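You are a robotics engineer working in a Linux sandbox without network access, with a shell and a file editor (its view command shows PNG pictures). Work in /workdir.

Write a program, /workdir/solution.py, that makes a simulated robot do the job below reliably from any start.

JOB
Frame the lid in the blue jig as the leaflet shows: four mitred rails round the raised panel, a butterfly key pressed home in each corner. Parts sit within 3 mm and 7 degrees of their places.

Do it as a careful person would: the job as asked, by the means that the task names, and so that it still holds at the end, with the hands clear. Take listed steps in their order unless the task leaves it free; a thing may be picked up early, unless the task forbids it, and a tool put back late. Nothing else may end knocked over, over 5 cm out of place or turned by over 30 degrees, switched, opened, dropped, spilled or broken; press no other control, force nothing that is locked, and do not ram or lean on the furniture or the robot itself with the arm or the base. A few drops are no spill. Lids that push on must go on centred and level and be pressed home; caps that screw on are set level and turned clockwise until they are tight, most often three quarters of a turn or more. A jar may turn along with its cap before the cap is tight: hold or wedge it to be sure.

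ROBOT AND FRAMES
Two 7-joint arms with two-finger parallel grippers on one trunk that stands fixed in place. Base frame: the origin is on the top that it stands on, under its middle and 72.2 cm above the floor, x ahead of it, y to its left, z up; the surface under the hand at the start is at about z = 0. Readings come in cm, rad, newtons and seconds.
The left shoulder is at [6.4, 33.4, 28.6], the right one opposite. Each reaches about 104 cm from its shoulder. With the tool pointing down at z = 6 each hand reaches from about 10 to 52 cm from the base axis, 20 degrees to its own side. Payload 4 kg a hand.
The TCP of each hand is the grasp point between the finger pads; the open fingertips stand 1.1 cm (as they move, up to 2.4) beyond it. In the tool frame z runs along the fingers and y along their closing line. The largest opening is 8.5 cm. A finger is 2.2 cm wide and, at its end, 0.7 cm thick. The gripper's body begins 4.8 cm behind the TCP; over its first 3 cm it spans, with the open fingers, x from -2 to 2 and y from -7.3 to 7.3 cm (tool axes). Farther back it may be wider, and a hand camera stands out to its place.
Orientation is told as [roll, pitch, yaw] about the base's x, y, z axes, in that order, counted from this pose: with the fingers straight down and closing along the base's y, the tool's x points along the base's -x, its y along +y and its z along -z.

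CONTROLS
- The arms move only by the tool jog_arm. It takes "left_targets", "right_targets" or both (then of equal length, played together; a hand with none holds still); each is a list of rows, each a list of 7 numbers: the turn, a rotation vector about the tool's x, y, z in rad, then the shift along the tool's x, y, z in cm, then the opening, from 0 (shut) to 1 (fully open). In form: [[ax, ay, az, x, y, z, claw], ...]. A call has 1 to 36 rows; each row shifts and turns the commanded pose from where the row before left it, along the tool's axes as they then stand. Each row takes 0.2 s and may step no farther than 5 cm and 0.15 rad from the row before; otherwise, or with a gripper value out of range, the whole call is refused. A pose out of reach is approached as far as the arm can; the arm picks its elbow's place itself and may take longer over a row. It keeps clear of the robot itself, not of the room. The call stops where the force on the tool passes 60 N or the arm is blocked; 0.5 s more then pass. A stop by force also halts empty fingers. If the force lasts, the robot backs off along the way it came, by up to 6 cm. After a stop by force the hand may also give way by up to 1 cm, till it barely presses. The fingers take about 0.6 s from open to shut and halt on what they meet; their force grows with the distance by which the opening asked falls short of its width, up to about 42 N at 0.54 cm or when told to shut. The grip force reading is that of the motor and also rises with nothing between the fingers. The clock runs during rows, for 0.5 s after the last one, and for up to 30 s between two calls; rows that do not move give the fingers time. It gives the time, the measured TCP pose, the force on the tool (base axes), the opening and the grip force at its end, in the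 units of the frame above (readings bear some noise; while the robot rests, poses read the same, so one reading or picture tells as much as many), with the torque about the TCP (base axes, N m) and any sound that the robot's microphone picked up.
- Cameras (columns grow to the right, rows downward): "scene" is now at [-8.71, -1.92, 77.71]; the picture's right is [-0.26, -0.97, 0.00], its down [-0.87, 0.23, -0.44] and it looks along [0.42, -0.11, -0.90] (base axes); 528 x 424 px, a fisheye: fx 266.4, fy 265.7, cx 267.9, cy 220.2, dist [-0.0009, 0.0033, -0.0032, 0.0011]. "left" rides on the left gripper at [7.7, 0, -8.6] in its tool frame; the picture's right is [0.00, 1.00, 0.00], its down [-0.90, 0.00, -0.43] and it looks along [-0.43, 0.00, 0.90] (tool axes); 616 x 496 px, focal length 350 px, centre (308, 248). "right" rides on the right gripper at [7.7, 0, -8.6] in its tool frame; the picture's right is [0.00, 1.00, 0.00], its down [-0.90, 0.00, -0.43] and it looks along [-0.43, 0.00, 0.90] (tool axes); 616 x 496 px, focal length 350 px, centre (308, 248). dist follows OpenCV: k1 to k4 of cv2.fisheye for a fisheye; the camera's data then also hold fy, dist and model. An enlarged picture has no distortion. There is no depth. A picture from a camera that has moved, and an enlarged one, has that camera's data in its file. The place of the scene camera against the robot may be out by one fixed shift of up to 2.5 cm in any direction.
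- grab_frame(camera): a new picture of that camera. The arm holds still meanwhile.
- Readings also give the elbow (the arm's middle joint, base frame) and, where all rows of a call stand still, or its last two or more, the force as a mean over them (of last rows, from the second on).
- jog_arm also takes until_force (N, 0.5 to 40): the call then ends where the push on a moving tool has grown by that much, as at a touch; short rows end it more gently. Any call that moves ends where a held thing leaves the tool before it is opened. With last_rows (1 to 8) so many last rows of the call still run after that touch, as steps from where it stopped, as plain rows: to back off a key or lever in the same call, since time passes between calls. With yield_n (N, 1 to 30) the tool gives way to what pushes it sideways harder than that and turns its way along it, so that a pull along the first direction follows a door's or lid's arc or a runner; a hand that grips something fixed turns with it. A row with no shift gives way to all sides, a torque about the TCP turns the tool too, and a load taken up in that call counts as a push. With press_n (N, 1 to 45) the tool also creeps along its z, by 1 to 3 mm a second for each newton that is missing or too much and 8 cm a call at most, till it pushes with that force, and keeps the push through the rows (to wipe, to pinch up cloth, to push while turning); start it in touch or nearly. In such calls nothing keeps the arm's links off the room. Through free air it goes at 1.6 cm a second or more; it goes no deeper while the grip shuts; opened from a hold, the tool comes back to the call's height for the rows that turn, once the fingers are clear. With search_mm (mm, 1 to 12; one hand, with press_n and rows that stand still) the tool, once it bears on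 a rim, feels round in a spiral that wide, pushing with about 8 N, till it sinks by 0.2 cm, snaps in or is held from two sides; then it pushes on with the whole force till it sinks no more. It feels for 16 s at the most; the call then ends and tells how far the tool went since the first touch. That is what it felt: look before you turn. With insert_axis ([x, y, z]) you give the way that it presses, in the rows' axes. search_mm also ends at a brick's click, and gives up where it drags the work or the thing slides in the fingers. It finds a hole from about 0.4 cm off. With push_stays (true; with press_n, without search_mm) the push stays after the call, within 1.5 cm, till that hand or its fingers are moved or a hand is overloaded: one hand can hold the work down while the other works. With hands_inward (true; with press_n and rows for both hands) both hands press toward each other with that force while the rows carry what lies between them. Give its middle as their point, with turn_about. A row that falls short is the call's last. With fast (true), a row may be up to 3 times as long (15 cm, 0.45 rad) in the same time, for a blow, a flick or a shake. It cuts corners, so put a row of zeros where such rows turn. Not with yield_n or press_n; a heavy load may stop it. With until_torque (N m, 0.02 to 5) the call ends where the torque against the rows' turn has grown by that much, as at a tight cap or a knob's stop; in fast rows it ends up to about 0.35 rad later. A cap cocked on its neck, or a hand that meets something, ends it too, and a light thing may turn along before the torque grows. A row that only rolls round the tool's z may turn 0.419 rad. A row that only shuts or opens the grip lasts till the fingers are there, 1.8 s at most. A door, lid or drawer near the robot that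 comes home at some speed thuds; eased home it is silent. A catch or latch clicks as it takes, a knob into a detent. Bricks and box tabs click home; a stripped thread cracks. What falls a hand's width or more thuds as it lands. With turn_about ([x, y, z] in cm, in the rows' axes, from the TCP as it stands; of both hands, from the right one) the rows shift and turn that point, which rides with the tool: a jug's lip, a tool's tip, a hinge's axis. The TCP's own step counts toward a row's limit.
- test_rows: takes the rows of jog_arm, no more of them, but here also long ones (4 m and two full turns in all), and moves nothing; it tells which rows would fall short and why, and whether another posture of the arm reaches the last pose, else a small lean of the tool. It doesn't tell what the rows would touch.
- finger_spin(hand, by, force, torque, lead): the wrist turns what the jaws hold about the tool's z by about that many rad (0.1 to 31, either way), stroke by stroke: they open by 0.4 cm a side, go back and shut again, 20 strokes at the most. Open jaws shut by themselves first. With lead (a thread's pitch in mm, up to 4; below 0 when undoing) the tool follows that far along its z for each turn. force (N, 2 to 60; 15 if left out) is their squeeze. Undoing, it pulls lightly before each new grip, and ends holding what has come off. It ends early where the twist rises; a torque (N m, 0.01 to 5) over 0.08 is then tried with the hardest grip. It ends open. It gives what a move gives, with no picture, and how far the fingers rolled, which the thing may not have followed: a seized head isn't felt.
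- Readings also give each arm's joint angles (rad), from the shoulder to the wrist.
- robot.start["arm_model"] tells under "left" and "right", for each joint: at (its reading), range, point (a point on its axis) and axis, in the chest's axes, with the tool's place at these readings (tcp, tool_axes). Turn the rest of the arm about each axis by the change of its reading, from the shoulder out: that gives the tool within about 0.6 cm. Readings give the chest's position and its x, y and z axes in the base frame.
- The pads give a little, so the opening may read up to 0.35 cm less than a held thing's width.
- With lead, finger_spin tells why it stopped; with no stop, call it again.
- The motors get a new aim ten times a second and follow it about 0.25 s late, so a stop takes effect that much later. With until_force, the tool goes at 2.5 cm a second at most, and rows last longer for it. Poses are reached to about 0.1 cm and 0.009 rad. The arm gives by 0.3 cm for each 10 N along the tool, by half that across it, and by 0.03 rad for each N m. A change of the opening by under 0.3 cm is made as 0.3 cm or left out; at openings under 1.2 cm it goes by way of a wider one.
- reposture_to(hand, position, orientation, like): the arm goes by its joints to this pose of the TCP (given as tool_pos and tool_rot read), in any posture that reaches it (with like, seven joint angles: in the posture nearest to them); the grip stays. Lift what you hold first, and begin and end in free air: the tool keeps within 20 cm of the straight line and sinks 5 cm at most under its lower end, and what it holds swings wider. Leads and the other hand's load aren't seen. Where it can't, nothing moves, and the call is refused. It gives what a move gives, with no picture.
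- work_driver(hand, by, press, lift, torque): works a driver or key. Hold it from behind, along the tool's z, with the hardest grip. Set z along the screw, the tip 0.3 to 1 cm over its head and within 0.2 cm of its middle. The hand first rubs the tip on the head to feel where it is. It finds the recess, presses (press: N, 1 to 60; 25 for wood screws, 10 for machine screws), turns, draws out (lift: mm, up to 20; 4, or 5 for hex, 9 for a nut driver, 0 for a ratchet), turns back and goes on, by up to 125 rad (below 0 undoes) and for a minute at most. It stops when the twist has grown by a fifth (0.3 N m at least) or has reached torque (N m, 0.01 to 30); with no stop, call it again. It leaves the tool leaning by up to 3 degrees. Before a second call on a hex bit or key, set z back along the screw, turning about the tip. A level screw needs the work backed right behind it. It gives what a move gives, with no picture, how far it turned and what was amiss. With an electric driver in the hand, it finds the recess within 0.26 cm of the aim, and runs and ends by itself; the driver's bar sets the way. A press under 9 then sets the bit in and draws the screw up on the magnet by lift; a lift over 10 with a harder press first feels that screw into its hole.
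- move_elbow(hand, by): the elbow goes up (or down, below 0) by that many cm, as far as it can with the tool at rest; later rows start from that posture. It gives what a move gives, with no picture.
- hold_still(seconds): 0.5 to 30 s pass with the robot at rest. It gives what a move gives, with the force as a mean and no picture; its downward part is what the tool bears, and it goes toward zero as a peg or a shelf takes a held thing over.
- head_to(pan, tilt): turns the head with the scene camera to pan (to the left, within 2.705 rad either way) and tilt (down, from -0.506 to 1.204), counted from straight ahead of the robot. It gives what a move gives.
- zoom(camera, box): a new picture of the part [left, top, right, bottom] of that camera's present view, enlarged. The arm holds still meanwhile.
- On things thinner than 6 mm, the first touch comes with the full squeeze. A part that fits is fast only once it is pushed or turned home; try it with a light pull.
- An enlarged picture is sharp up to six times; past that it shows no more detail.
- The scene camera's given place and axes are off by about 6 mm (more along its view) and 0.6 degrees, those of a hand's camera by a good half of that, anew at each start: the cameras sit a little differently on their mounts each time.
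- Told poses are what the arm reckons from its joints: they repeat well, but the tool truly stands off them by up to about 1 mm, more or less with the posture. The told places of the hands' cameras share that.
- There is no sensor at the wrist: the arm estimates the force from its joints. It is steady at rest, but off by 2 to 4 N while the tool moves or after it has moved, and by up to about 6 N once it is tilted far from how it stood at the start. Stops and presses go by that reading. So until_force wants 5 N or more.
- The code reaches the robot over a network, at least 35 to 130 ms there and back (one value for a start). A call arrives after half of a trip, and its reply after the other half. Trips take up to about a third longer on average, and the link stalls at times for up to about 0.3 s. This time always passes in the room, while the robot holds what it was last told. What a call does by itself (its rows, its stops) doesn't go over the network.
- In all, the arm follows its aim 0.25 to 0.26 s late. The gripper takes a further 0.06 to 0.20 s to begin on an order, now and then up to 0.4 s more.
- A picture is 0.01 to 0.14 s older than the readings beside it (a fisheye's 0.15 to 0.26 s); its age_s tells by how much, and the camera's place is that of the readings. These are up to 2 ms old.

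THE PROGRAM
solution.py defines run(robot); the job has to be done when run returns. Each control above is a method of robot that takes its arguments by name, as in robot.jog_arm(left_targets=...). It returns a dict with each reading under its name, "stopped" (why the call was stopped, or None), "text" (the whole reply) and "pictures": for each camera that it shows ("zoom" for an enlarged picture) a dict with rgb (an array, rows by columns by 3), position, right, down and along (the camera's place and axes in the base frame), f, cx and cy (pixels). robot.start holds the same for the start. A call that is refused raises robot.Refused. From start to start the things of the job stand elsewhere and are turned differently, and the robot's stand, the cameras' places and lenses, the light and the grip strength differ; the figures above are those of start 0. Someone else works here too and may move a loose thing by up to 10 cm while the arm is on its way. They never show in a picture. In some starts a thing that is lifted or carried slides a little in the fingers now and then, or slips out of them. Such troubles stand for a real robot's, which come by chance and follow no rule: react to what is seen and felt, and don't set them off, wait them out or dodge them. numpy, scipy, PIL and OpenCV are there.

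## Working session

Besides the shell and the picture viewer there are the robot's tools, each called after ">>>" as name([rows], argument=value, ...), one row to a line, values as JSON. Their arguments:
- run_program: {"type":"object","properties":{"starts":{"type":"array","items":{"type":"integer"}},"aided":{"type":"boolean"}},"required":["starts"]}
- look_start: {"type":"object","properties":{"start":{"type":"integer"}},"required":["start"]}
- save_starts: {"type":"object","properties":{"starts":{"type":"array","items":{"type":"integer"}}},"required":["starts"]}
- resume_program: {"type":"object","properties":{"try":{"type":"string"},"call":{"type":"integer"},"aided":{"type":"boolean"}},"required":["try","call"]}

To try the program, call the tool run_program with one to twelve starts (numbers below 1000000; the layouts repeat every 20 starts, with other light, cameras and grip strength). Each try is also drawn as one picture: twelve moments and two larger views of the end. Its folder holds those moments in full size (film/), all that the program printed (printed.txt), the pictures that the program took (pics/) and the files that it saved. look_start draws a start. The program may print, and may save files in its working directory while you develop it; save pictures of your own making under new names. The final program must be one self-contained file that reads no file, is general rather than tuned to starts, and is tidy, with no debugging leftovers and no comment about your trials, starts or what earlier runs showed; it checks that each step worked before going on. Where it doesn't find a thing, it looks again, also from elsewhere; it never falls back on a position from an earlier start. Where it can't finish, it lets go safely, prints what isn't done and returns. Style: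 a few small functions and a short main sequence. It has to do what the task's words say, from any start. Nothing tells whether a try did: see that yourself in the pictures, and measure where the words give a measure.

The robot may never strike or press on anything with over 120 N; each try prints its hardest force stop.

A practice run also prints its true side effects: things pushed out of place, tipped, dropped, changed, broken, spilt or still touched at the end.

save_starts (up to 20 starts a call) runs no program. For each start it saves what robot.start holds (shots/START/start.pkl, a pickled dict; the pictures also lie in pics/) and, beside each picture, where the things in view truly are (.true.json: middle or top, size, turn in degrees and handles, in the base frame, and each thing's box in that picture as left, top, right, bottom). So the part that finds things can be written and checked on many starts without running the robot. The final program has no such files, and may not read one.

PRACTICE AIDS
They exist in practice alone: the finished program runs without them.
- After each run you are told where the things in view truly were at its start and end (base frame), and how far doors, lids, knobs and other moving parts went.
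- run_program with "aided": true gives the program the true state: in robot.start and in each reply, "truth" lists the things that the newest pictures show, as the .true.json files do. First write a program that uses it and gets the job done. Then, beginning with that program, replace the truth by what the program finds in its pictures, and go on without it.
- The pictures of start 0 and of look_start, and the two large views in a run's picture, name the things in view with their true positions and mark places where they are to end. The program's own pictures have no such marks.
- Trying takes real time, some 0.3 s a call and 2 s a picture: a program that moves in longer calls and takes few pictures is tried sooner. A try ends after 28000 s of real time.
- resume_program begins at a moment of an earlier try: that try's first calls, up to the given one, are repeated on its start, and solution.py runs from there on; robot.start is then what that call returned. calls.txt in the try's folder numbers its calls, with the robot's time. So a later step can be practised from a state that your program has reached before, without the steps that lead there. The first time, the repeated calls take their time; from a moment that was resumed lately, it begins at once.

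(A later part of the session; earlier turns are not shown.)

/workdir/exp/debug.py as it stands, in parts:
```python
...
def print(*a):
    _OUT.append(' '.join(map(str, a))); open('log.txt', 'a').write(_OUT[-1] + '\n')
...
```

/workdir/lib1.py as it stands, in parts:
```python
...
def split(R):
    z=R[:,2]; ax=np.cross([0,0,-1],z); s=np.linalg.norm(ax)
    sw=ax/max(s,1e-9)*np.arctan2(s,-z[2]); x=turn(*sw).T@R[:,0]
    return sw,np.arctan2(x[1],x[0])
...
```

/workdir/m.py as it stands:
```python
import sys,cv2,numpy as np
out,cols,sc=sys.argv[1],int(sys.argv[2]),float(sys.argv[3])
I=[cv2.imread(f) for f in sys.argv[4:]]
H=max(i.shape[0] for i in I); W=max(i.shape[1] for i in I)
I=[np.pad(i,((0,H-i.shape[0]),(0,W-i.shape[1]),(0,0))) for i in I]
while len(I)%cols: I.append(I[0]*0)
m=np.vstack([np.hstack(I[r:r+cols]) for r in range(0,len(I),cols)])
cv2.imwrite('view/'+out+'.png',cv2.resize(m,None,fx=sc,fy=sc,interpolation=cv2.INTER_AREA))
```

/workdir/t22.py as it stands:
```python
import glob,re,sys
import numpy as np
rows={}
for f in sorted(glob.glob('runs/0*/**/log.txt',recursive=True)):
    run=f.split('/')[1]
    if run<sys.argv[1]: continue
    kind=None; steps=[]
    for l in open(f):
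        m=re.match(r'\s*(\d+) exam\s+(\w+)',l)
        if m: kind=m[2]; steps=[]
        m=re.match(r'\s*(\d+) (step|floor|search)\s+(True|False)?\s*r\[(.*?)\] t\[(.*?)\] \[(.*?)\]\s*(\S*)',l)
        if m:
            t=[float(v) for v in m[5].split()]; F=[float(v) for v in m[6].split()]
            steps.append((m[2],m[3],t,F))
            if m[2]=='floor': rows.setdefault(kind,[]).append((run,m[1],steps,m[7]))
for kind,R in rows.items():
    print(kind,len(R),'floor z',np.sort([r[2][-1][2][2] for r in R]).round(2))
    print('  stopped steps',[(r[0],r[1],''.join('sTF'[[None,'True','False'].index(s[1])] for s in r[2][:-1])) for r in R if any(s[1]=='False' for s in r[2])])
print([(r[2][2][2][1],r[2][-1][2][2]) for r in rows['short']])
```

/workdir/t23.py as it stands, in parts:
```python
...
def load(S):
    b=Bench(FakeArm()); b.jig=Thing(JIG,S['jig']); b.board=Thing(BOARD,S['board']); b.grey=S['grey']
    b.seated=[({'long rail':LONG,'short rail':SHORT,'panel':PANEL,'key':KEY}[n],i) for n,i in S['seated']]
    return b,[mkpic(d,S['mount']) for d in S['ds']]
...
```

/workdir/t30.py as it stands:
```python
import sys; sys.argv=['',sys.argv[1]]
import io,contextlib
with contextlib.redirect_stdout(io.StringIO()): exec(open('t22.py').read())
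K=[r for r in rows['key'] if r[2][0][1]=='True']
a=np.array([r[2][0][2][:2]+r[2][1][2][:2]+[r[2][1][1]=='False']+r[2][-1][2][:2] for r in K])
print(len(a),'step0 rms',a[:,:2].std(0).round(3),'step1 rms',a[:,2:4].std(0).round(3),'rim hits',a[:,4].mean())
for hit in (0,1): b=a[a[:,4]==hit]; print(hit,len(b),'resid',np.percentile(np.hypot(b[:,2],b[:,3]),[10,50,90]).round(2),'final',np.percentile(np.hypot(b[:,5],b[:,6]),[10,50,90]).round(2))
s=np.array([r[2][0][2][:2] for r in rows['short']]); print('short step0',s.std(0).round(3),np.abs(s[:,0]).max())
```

>>> run_program(starts=[43,33,34,35,36,38,39,50])

```text
start 43: the program ran to its end; ended at 517 s after 277 calls; force stops 0; side effects: none; picture: runs/036_start43/film.png
truly, at the start (base frame, cm): blue framing jig middle [39.1, -24.8, 2.6], turned 44.0 degrees; long mitred rail middle [29.8, -13.3, 2.1], turned 45.0 degrees; short mitred rail middle [15.4, -7.4, 2.1], turned 45.0 degrees; long mitred rail middle [24.7, -8.2, 2.1], turned 45.0 degrees; short mitred rail middle [23.0, 9.3, 1.8], turned 9.0 degrees; raised pine panel middle [58.0, -44.6, 2.6], turned 45.0 degrees; maple butterfly key middle [61.9, -63.7, 2.4], turned 176.0 degrees; maple butterfly key middle [67.2, -55.9, 2.4], turned -90.0 degrees; maple butterfly key middle [71.8, -45.1, 2.4], turned -112.0 degrees; maple butterfly key middle [64.3, -46.1, 2.4], turned 77.0 degrees; framed lid leaflet middle [65.7, -6.4, 13.3], turned -45.0 degrees; lid parts board middle [46.3, -25.8, 0.6], turned -45.0 degrees
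truly, at the end (base frame, cm): blue framing jig middle [39.1, -24.8, 2.6], turned 44.0 degrees; long mitred rail middle [35.9, -21.5, 4.0], turned -136.0 degrees; short mitred rail middle [46.8, -17.4, 4.1], turned 134.0 degrees; long mitred rail middle [42.4, -28.3, 4.0], turned 44.0 degrees; short mitred rail middle [31.5, -32.4, 3.9], turned -46.0 degrees; raised pine panel middle [39.1, -24.9, 4.5], turned 44.0 degrees; maple butterfly key middle [34.8, -35.7, 5.0], turned 179.0 degrees; maple butterfly key middle [50.1, -20.8, 5.2], turned -91.0 degrees; maple butterfly key middle [28.2, -29.0, 5.0], turned 89.0 degrees; maple butterfly key middle [43.5, -14.0, 5.2], turned 179.0 degrees; lid parts board middle [46.3, -25.8, 0.6], turned -45.0 degrees; framed lid leaflet middle [65.7, -6.4, 13.3], turned -45.0 degrees
The lid is framed.
calls 277 pics 63 real s 1073 cpu 45 {'reposture_to': 55, 'jog_arm': 861, 'grab_frame': 60, 'move_elbow': 5, ' reach: 0 surveys: 1

start 33: the program ran to its end; ended at 524 s after 289 calls; force stops 0; side effects: none; picture: runs/036_start33/film.png
truly, at the start (base frame, cm): blue framing jig middle [38.3, -27.0, 2.7], turned 127.0 degrees; long mitred rail middle [22.8, -13.3, 2.1], turned 45.0 degrees; short mitred rail middle [8.3, -7.4, 2.1], turned 45.0 degrees; long mitred rail middle [17.7, -8.2, 2.1], turned 45.0 degrees; short mitred rail middle [29.2, 8.1, 1.9], turned 169.0 degrees; raised pine panel middle [50.9, -44.6, 2.6], turned 45.0 degrees; maple butterfly key middle [53.9, -60.8, 2.4], turned 32.0 degrees; maple butterfly key middle [64.4, -63.9, 1.2], turned -58.0 degrees; maple butterfly key middle [63.5, -44.3, 2.4], turned 88.0 degrees; maple butterfly key middle [68.0, -50.8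, 2.4], turned -133.0 degrees; framed lid leaflet middle [58.7, -6.4, 13.3], turned -45.0 degrees; lid parts board middle [39.2, -25.8, 0.6], turned -45.0 degrees
truly, at the end (base frame, cm): blue framing jig middle [38.3, -27.0, 2.7], turned 127.0 degrees; long mitred rail middle [42.1, -24.2, 4.1], turned 128.0 degrees; short mitred rail middle [44.9, -35.5, 4.1], turned 37.0 degrees; long mitred rail middle [34.6, -29.9, 4.1], turned -53.0 degrees; short mitred rail middle [31.9, -18.5, 4.1], turned -143.0 degrees; raised pine panel middle [38.4, -27.0, 4.6], turned -52.0 degrees; maple butterfly key middle [28.1, -21.4, 5.2], turned 82.0 degrees; maple butterfly key middle [41.1, -38.4, 5.2], turned -8.0 degrees; maple butterfly key middle [35.6, -15.7, 5.2], turned 173.0 degrees; maple butterfly key middle [48.6, -32.7, 5.2], turned -97.0 degrees; lid parts board middle [39.2, -25.8, 0.6], turned -45.0 degrees; framed lid leaflet middle [58.7, -6.4, 13.3], turned -45.0 degrees
The lid is framed.
calls 289 pics 67 real s 1063 cpu 51 {'reposture_to': 56, 'jog_arm': 833, 'grab_frame': 69, 'move_elbow': 8, ' reach: 0 surveys: 1

start 34: the program ran to its end; ended at 542 s after 310 calls; force stops 0; side effects: none; picture: runs/036_start34/film.png
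truly, at the start (base frame, cm): blue framing jig middle [40.7, -24.4, 2.7], turned -45.0 degrees; long mitred rail middle [26.3, -9.8, 2.1], turned 45.0 degrees; short mitred rail middle [11.9, -3.8, 2.1], turned 45.0 degrees; long mitred rail middle [21.2, -4.7, 2.1], turned 45.0 degrees; short mitred rail middle [26.3, 15.1, 2.1], turned -94.0 degrees; raised pine panel middle [54.4, -41.0, 2.6], turned 45.0 degrees; maple butterfly key middle [63.6, -52.8, 2.4], turned -39.0 degrees; maple butterfly key middle [65.0, -61.5, 1.2], turned 19.0 degrees; maple butterfly key middle [72.3, -54.8, 0.7], turned -133.0 degrees; maple butterfly key middle [69.1, -46.9, 2.4], turned -40.0 degrees; framed lid leaflet middle [62.2, -2.9, 13.3], turned -45.0 degrees; lid parts board middle [42.8, -22.3, 0.6], turned -45.0 degrees
truly, at the end (base frame, cm): blue framing jig middle [40.7, -24.4, 2.7], turned -45.0 degrees; long mitred rail middle [44.1, -21.1, 4.1], turned 135.0 degrees; short mitred rail middle [48.3, -32.0, 4.1], turned 45.0 degrees; long mitred rail middle [37.4, -27.7, 4.1], turned -45.0 degrees; short mitred rail middle [33.2, -16.8, 4.1], turned -135.0 degrees; raised pine panel middle [40.7, -24.4, 4.6], turned -45.0 degrees; maple butterfly key middle [45.0, -35.3, 5.2], turned 180.0 degrees; maple butterfly key middle [51.7, -28.6, 5.2], turned 90.0 degrees; maple butterfly key middle [36.5, -13.5, 5.2], turned 0.0 degrees; maple butterfly key middle [29.8, -20.1, 5.2], turned -91.0 degrees; lid parts board middle [42.8, -22.3, 0.6], turned -45.0 degrees; framed lid leaflet middle [62.2, -2.9, 13.3], turned -45.0 degrees
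The lid is framed.
calls 310 pics 73 real s 1101 cpu 50 {'reposture_to': 48, 'jog_arm': 877, 'grab_frame': 54, 'move_elbow': 8, ' reach: 0 surveys: 1

start 35: the program ran to its end; ended at 519 s after 295 calls; force stops 0; side effects: none; picture: runs/036_start35/film.png
truly, at the start (base frame, cm): blue framing jig middle [40.7, -24.4, 2.7], turned -45.0 degrees; long mitred rail middle [26.3, -9.8, 2.1], turned 45.0 degrees; short mitred rail middle [11.9, -3.8, 2.1], turned 45.0 degrees; long mitred rail middle [22.1, -2.9, 2.1], turned -140.0 degrees; short mitred rail middle [18.6, 9.0, 2.1], turned 109.0 degrees; raised pine panel middle [54.4, -41.0, 2.6], turned 45.0 degrees; maple butterfly key middle [54.9, -54.9, 2.4], turned 12.0 degrees; maple butterfly key middle [50.3, -56.2, 1.2], turned -80.0 degrees; maple butterfly key middle [63.8, -41.8, 2.4], turned 126.0 degrees; maple butterfly key middle [71.3, -41.1, 2.4], turned 94.0 degrees; framed lid leaflet middle [62.2, -2.9, 13.3], turned -44.0 degrees; lid parts board middle [42.8, -22.3, 0.6], turned -45.0 degrees
truly, at the end (base frame, cm): blue framing jig middle [40.7, -24.4, 2.7], turned -45.0 degrees; long mitred rail middle [37.3, -27.7, 4.1], turned -45.0 degrees; short mitred rail middle [33.1, -16.8, 4.1], turned -135.0 degrees; long mitred rail middle [44.0, -21.1, 4.1], turned 135.0 degrees; short mitred rail middle [48.2, -32.0, 4.1], turned 45.0 degrees; raised pine panel middle [40.7, -24.4, 4.6], turned -45.0 degrees; maple butterfly key middle [29.7, -20.2, 5.2], turned 90.0 degrees; maple butterfly key middle [36.5, -13.5, 5.2], turned 0.0 degrees; maple butterfly key middle [51.6, -28.7, 5.2], turned 89.0 degrees; maple butterfly key middle [44.9, -35.3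, 5.2], turned 0.0 degrees; lid parts board middle [42.8, -22.3, 0.6], turned -45.0 degrees; framed lid leaflet middle [62.2, -2.9, 13.3], turned -44.0 degrees
Trying again: the short rail has moved
The lid is framed.
calls 295 pics 70 real s 1074 cpu 56 {'reposture_to': 80, 'jog_arm': 831, 'grab_frame': 65, 'move_elbow': 1, ' reach: 0 surveys: 2

start 36: the program ran to its end; ended at 520 s after 293 calls; force stops 0; side effects: none; picture: runs/036_start36/film.png
truly, at the start (base frame, cm): blue framing jig middle [42.1, -24.2, 2.7], turned 8.0 degrees; long mitred rail middle [26.3, -9.8, 2.1], turned 45.0 degrees; short mitred rail middle [11.9, -3.8, 2.1], turned 45.0 degrees; long mitred rail middle [21.2, -4.7, 2.1], turned 45.0 degrees; short mitred rail middle [33.0, 12.1, 1.8], turned 1.0 degrees; raised pine panel middle [54.4, -41.0, 2.6], turned 45.0 degrees; maple butterfly key middle [52.0, -51.1, 2.4], turned -123.0 degrees; maple butterfly key middle [57.8, -62.5, 1.2], turned 110.0 degrees; maple butterfly key middle [71.2, -53.6, 0.7], turned 167.0 degrees; maple butterfly key middle [68.6, -47.1, 2.4], turned -87.0 degrees; framed lid leaflet middle [62.2, -2.9, 13.3], turned -45.0 degrees; lid parts board middle [42.8, -22.3, 0.6], turned -45.0 degrees
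truly, at the end (base frame, cm): blue framing jig middle [42.2, -24.2, 2.7], turned 8.0 degrees; long mitred rail middle [41.5, -19.5, 4.1], turned -172.0 degrees; short mitred rail middle [52.8, -22.6, 4.1], turned 98.0 degrees; long mitred rail middle [42.8, -28.8, 4.1], turned 8.0 degrees; short mitred rail middle [31.5, -25.7, 4.1], turned -82.0 degrees; raised pine panel middle [42.1, -24.2, 4.6], turned 8.0 degrees; maple butterfly key middle [52.1, -18.0, 5.2], turned -36.0 degrees; maple butterfly key middle [30.9, -21.1, 5.2], turned 53.0 degrees; maple butterfly key middle [53.4, -27.3, 5.2], turned -127.0 degrees; maple butterfly key middle [32.2, -30.4, 5.2], turned -36.0 degrees; lid parts board middle [42.8, -22.3, 0.6], turned -45.0 degrees; framed lid leaflet middle [62.2, -2.9, 13.3], turned -45.0 degrees
The lid is framed.
calls 293 pics 68 real s 1067 cpu 50 {'reposture_to': 49, 'jog_arm': 856, 'grab_frame': 51, 'move_elbow': 7, ' reach: 0 surveys: 1

start 38: the program ran to its end; ended at 509 s after 290 calls; force stops 0; side effects: none; picture: runs/036_start38/film.png
truly, at the start (base frame, cm): blue framing jig middle [44.2, -27.9, 2.7], turned -45.0 degrees; long mitred rail middle [29.8, -13.3, 2.1], turned 45.0 degrees; short mitred rail middle [15.4, -7.4, 2.1], turned 45.0 degrees; long mitred rail middle [33.2, -0.1, 2.1], turned 37.0 degrees; short mitred rail middle [29.3, 13.1, 2.1], turned 3.0 degrees; raised pine panel middle [58.0, -44.6, 2.6], turned 45.0 degrees; maple butterfly key middle [61.4, -59.5, 2.4], turned -132.0 degrees; maple butterfly key middle [55.0, -62.0, 0.7], turned 151.0 degrees; maple butterfly key middle [70.0, -41.3, 2.4], turned 164.0 degrees; maple butterfly key middle [71.0, -51.4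, 2.4], turned -148.0 degrees; framed lid leaflet middle [65.7, -6.4, 13.3], turned -45.0 degrees; lid parts board middle [46.3, -25.8, 0.6], turned -45.0 degrees
truly, at the end (base frame, cm): blue framing jig middle [44.2, -27.9, 2.7], turned -45.0 degrees; long mitred rail middle [40.9, -31.3, 4.1], turned -45.0 degrees; short mitred rail middle [51.8, -35.5, 4.1], turned 45.0 degrees; long mitred rail middle [47.6, -24.6, 4.1], turned 135.0 degrees; short mitred rail middle [36.7, -20.4, 4.1], turned -135.0 degrees; raised pine panel middle [44.3, -27.9, 4.6], turned -45.0 degrees; maple butterfly key middle [48.5, -38.8, 5.2], turned -180.0 degrees; maple butterfly key middle [33.4, -23.7, 5.2], turned 90.0 degrees; maple butterfly key middle [55.1, -32.2, 5.2], turned 90.0 degrees; maple butterfly key middle [40.0, -17.0, 5.2], turned 0.0 degrees; lid parts board middle [46.3, -25.8, 0.6], turned -45.0 degrees; framed lid leaflet middle [65.7, -6.4, 13.3], turned -45.0 degrees
The lid is framed.
calls 290 pics 68 real s 1040 cpu 48 {'reposture_to': 45, 'jog_arm': 828, 'grab_frame': 54, 'move_elbow': 4, ' reach: 0 surveys: 1

start 39: the program ran to its end; ended at 615 s after 330 calls; force stops 0; side effects: none; picture: runs/036_start39/film.png
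truly, at the start (base frame, cm): blue framing jig middle [37.1, -27.9, 2.7], turned -45.0 degrees; long mitred rail middle [25.9, -12.9, 2.1], turned 46.0 degrees; short mitred rail middle [8.3, -7.4, 2.1], turned 45.0 degrees; long mitred rail middle [17.7, -8.2, 2.1], turned 45.0 degrees; short mitred rail middle [26.1, 11.6, 1.6], turned -45.0 degrees; raised pine panel middle [41.2, -52.2, 2.5], turned 40.0 degrees; maple butterfly key middle [25.0, -33.5, 2.4], turned -57.0 degrees; maple butterfly key middle [62.7, -57.2, 2.4], turned -78.0 degrees; maple butterfly key middle [60.2, -48.2, 2.4], turned -144.0 degrees; maple butterfly key middle [65.3, -52.6, 2.4], turned 15.0 degrees; framed lid leaflet middle [58.7, -6.4, 13.3], turned -45.0 degrees; lid parts board middle [39.2, -25.8, 0.6], turned -45.0 degrees
truly, at the end (base frame, cm): blue framing jig middle [37.1, -27.9, 2.7], turned -45.0 degrees; long mitred rail middle [40.5, -24.6, 4.1], turned 135.0 degrees; short mitred rail middle [44.7, -35.5, 4.1], turned 45.0 degrees; long mitred rail middle [33.8, -31.3, 4.1], turned -45.0 degrees; short mitred rail middle [29.6, -20.4, 4.1], turned -135.0 degrees; raised pine panel middle [37.2, -27.9, 4.6], turned -45.0 degrees; maple butterfly key middle [26.2, -23.7, 5.2], turned -89.0 degrees; maple butterfly key middle [32.9, -17.0, 5.2], turned 0.0 degrees; maple butterfly key middle [48.1, -32.3, 5.2], turned -90.0 degrees; maple butterfly key middle [41.4, -38.9, 5.2], turned 180.0 degrees; lid parts board middle [39.2, -25.8, 0.6], turned -45.0 degrees; framed lid leaflet middle [58.7, -6.4, 13.3], turned -45.0 degrees
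Trying again: the long rail has moved
Trying again: the fingers met something beside the long rail
The lid is framed.
calls 330 pics 81 real s 1213 cpu 75 {'reposture_to': 97, 'jog_arm': 906, 'grab_frame': 86, 'move_elbow': 2, ' reach: 0 surveys: 3

start 50: the program ran to its end; ended at 497 s after 277 calls; force stops 0; side effects: none; picture: runs/036_start50/film.png
truly, at the start (base frame, cm): blue framing jig middle [40.0, -21.0, 2.7], turned 36.0 degrees; long mitred rail middle [26.3, -9.8, 2.1], turned 45.0 degrees; short mitred rail middle [11.9, -3.8, 2.1], turned 45.0 degrees; long mitred rail middle [21.2, -4.7, 2.1], turned 45.0 degrees; short mitred rail middle [27.6, 15.1, 2.1], turned -25.0 degrees; raised pine panel middle [46.9, -40.4, 2.6], turned -141.0 degrees; maple butterfly key middle [69.7, -58.5, 1.2], turned 50.0 degrees; maple butterfly key middle [58.3, -56.1, 2.4], turned -4.0 degrees; maple butterfly key middle [69.1, -37.7, 2.4], turned -178.0 degrees; maple butterfly key middle [69.8, -51.7, 2.4], turned 165.0 degrees; framed lid leaflet middle [61.4, -2.0, 13.3], turned -45.0 degrees; lid parts board middle [42.8, -22.3, 0.6], turned -45.0 degrees
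truly, at the end (base frame, cm): blue framing jig middle [40.0, -21.0, 2.7], turned 36.0 degrees; long mitred rail middle [37.2, -17.2, 4.1], turned -144.0 degrees; short mitred rail middle [31.3, -27.3, 4.1], turned -54.0 degrees; long mitred rail middle [42.8, -24.8, 4.1], turned 36.0 degrees; short mitred rail middle [48.6, -14.7, 4.1], turned 126.0 degrees; raised pine panel middle [40.0, -21.0, 4.6], turned -144.0 degrees; maple butterfly key middle [51.4, -18.5, 5.2], turned 81.0 degrees; maple butterfly key middle [34.1, -31.1, 5.2], turned 171.0 degrees; maple butterfly key middle [28.5, -23.5, 5.2], turned -98.0 degrees; maple butterfly key middle [45.8, -10.9, 5.2], turned -8.0 degrees; lid parts board middle [42.8, -22.3, 0.6], turned -45.0 degrees; framed lid leaflet middle [61.4, -2.0, 13.3], turned -45.0 degrees
The lid is framed.
calls 277 pics 63 real s 982 cpu 45 {'reposture_to': 54, 'jog_arm': 779, 'grab_frame': 55, 'move_elbow': 6, 'z reach: 0 surveys: 1
```

```bash
cd /workdir; python t22.py 036 | head -14 | cut -c1-260; python t30.py 036; grep -B5 "fingers met" runs/036_start39/log.txt | cut -c1-200; python m.py a 2 0.65 $(ls runs/036_start39/n0[2-5]*.jpg | head -4)
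```

```text
long 16 floor z [0.02 0.03 0.03 0.04 0.05 0.06 0.06 0.07 0.08 0.08 0.09 0.1  0.1  0.1
 0.11 0.12]
  stopped steps []
short 16 floor z [0.   0.01 0.02 0.02 0.02 0.02 0.03 0.03 0.04 0.06 0.06 0.07 0.09 0.09
 0.1  0.11]
  stopped steps []
panel 8 floor z [1.39 1.4  1.43 1.46 1.49 1.54 1.55 1.56]
  stopped steps []
key 32 floor z [-0.32 -0.21 -0.18 -0.17 -0.16 -0.1  -0.1  -0.09 -0.05 -0.04 -0.04 -0.01
  0.    0.    0.01  0.02  0.02  0.03  0.03  0.03  0.04  0.06  0.1   0.13
  0.14  0.14  0.14  0.15  0.16  0.18  0.21  0.29]
  stopped steps [('036_start34', '204', 'TFs'), ('036_start35', '223', 'TFs'), ('036_start35', '278', 'TFs'), ('036_start36', '176', 'TFs'), ('036_start36', '221', 'TFs'), ('036_start38', '273', 'TFs'), ('036_start39', '287', 'TFs'), ('036_start43', '178', 'TF
[(-0.026, 0.065), (-0.053, 0.111), (-0.017, 0.056), (-0.0, 0.087), (-0.091, 0.025), (0.009, 0.018), (0.02, 0.015), (-0.081, 0.069), (-0.092, 0.016), (-0.055, 0.088), (-0.003, 0.031), (-0.069, 0.012), (-0.11, 0.097), (0.017, 0.005), (-0.003, 0.029), (-0.052, 0.
32 step0 rms [0.042 0.031] step1 rms [0.043 0.04 ] rim hits 0.34375
0 21 resid [0.01 0.04 0.08] final [0.01 0.04 0.07]
1 11 resid [0.04 0.07 0.1 ] final [0.14 0.2  0.3 ]
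short step0 [0.047 0.044] 0.09
 41 jig    [ 37.11 -27.98   3.2 ] 135.03 0.79 r[ 0.04  0.24 -0.11] t[-0.148  0.013 -0.287]
 41 loose  (l [26. -6.  2.] 0.83) (l [ 26. -13.   2.] 0.84) (s [ 8. -8.  2.] 0.88) (s [26. 11.  2.] 0.83) (p [ 41. -52.   3.] 0.78) (k [ 25. -34.   2.] 0.55) (k [ 65. -53.   2.] 0.54) (k [ 60. -48.   
 46 exam   long rail [ 25.87 -12.96   2.1 ] [0. 0. 1.] 0.86 
 46 plan   (3.60 4.20 2 1 4 0) 0
 49 pick   0.83 (0.04 0.11)
Trying again: the fingers met something beside the long rail
```

View /workdir/view/a.png

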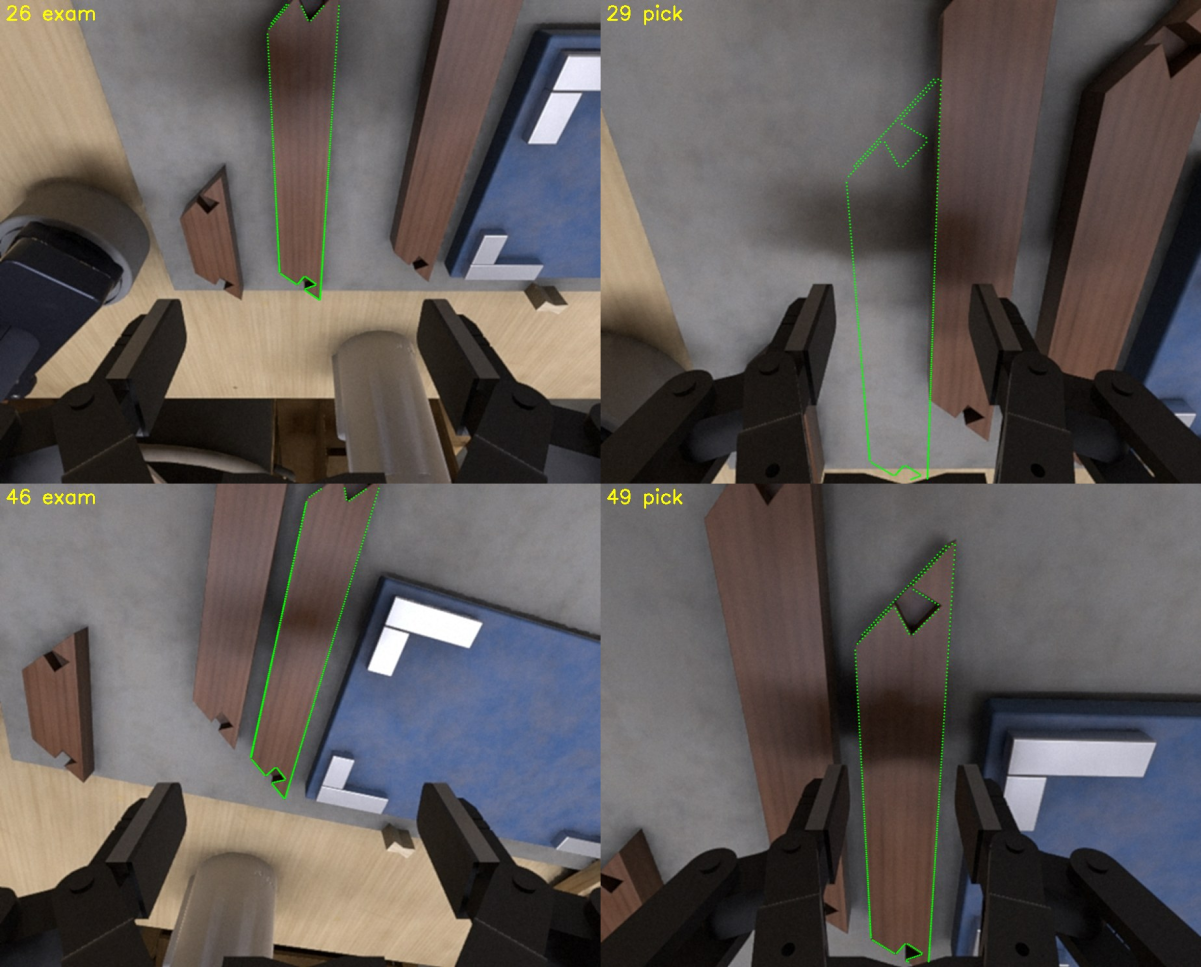

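```bash
cd /workdir; python - <<'E'
import glob,re,collections
C=collections.Counter()
for f in sorted(glob.glob('runs/0*/log.txt')):
    if f.split('/')[1]<'021': continue
    cur=None
    for l in open(f):
        m=re.match(r'\s*(\d+) plan\s+\((\S+) (\S+)',l)
        if m: cur=(float(m[2]),round(float(m[3])-float(m[2]),1)); call=m[1]
        elif cur and ' grip ' in l: C[cur+('ok',)]+=1; cur=None
        elif cur and 'fingers met' in l: C[cur+('met',)]+=1; print(f,call,cur); cur=None
for k in sorted(C): print(k,C[k])
D=__import__('pickle').load(open('runs/036_start39/data.pkl','rb'))
print([(d['tag'],d['width']) for d in D['pics'] if d['tag'] in('29','49')])
E
grep -A12 "fingers met" runs/036_start39/log.txt | cut -c1-150 | head -6
```

```text
runs/021_start3/log.txt 514 (2.4, 1.6)
runs/026_start5/log.txt 137 (3.6, 1.6)
runs/026_start5/log.txt 159 (3.6, 1.6)
runs/026_start5/log.txt 181 (3.6, 1.6)
runs/032_start29/log.txt 46 (3.6, 0.6)
runs/036_start39/log.txt 46 (3.6, 0.6)
(1.4, 1.6, 'ok') 5
(1.8, 1.6, 'ok') 1
(2.4, 1.0, 'ok') 2
(2.4, 1.6, 'met') 1
(2.4, 1.6, 'ok') 155
(3.6, 0.6, 'met') 2
(3.6, 0.6, 'ok') 2
(3.6, 1.0, 'ok') 2
(3.6, 1.6, 'met') 3
(3.6, 1.6, 'ok') 259
(4.3, 1.6, 'ok') 2
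(5.7, 1.0, 'ok') 2
(5.7, 1.6, 'ok') 48
[('29', 5.24), ('49', 4.16)]
Trying again: the fingers met something beside the long rail
 63 jig    [ 37.11 -27.98   3.2 ] 134.93 0.71 r[ 0.04  0.24 -0.11] t[-0.148  0.013 -0.287]
 63 loose  (l [25. -6.  2.] 0.87) (l [ 26. -13.   2.] 0.84) (s [ 8. -8.  2.] 0.87) (s [26. 11.  2.] 0.84) (p [ 41. -52.   3.] 0.80) (k [ 25. -33.   2.
 68 exam   long rail [24.99 -6.39  2.1 ] [0. 0. 1.] 0.72 
 68 plan   (3.60 4.20 2 1 4 0) 0
 71 pick   0.78 (0.07 0.08)
```

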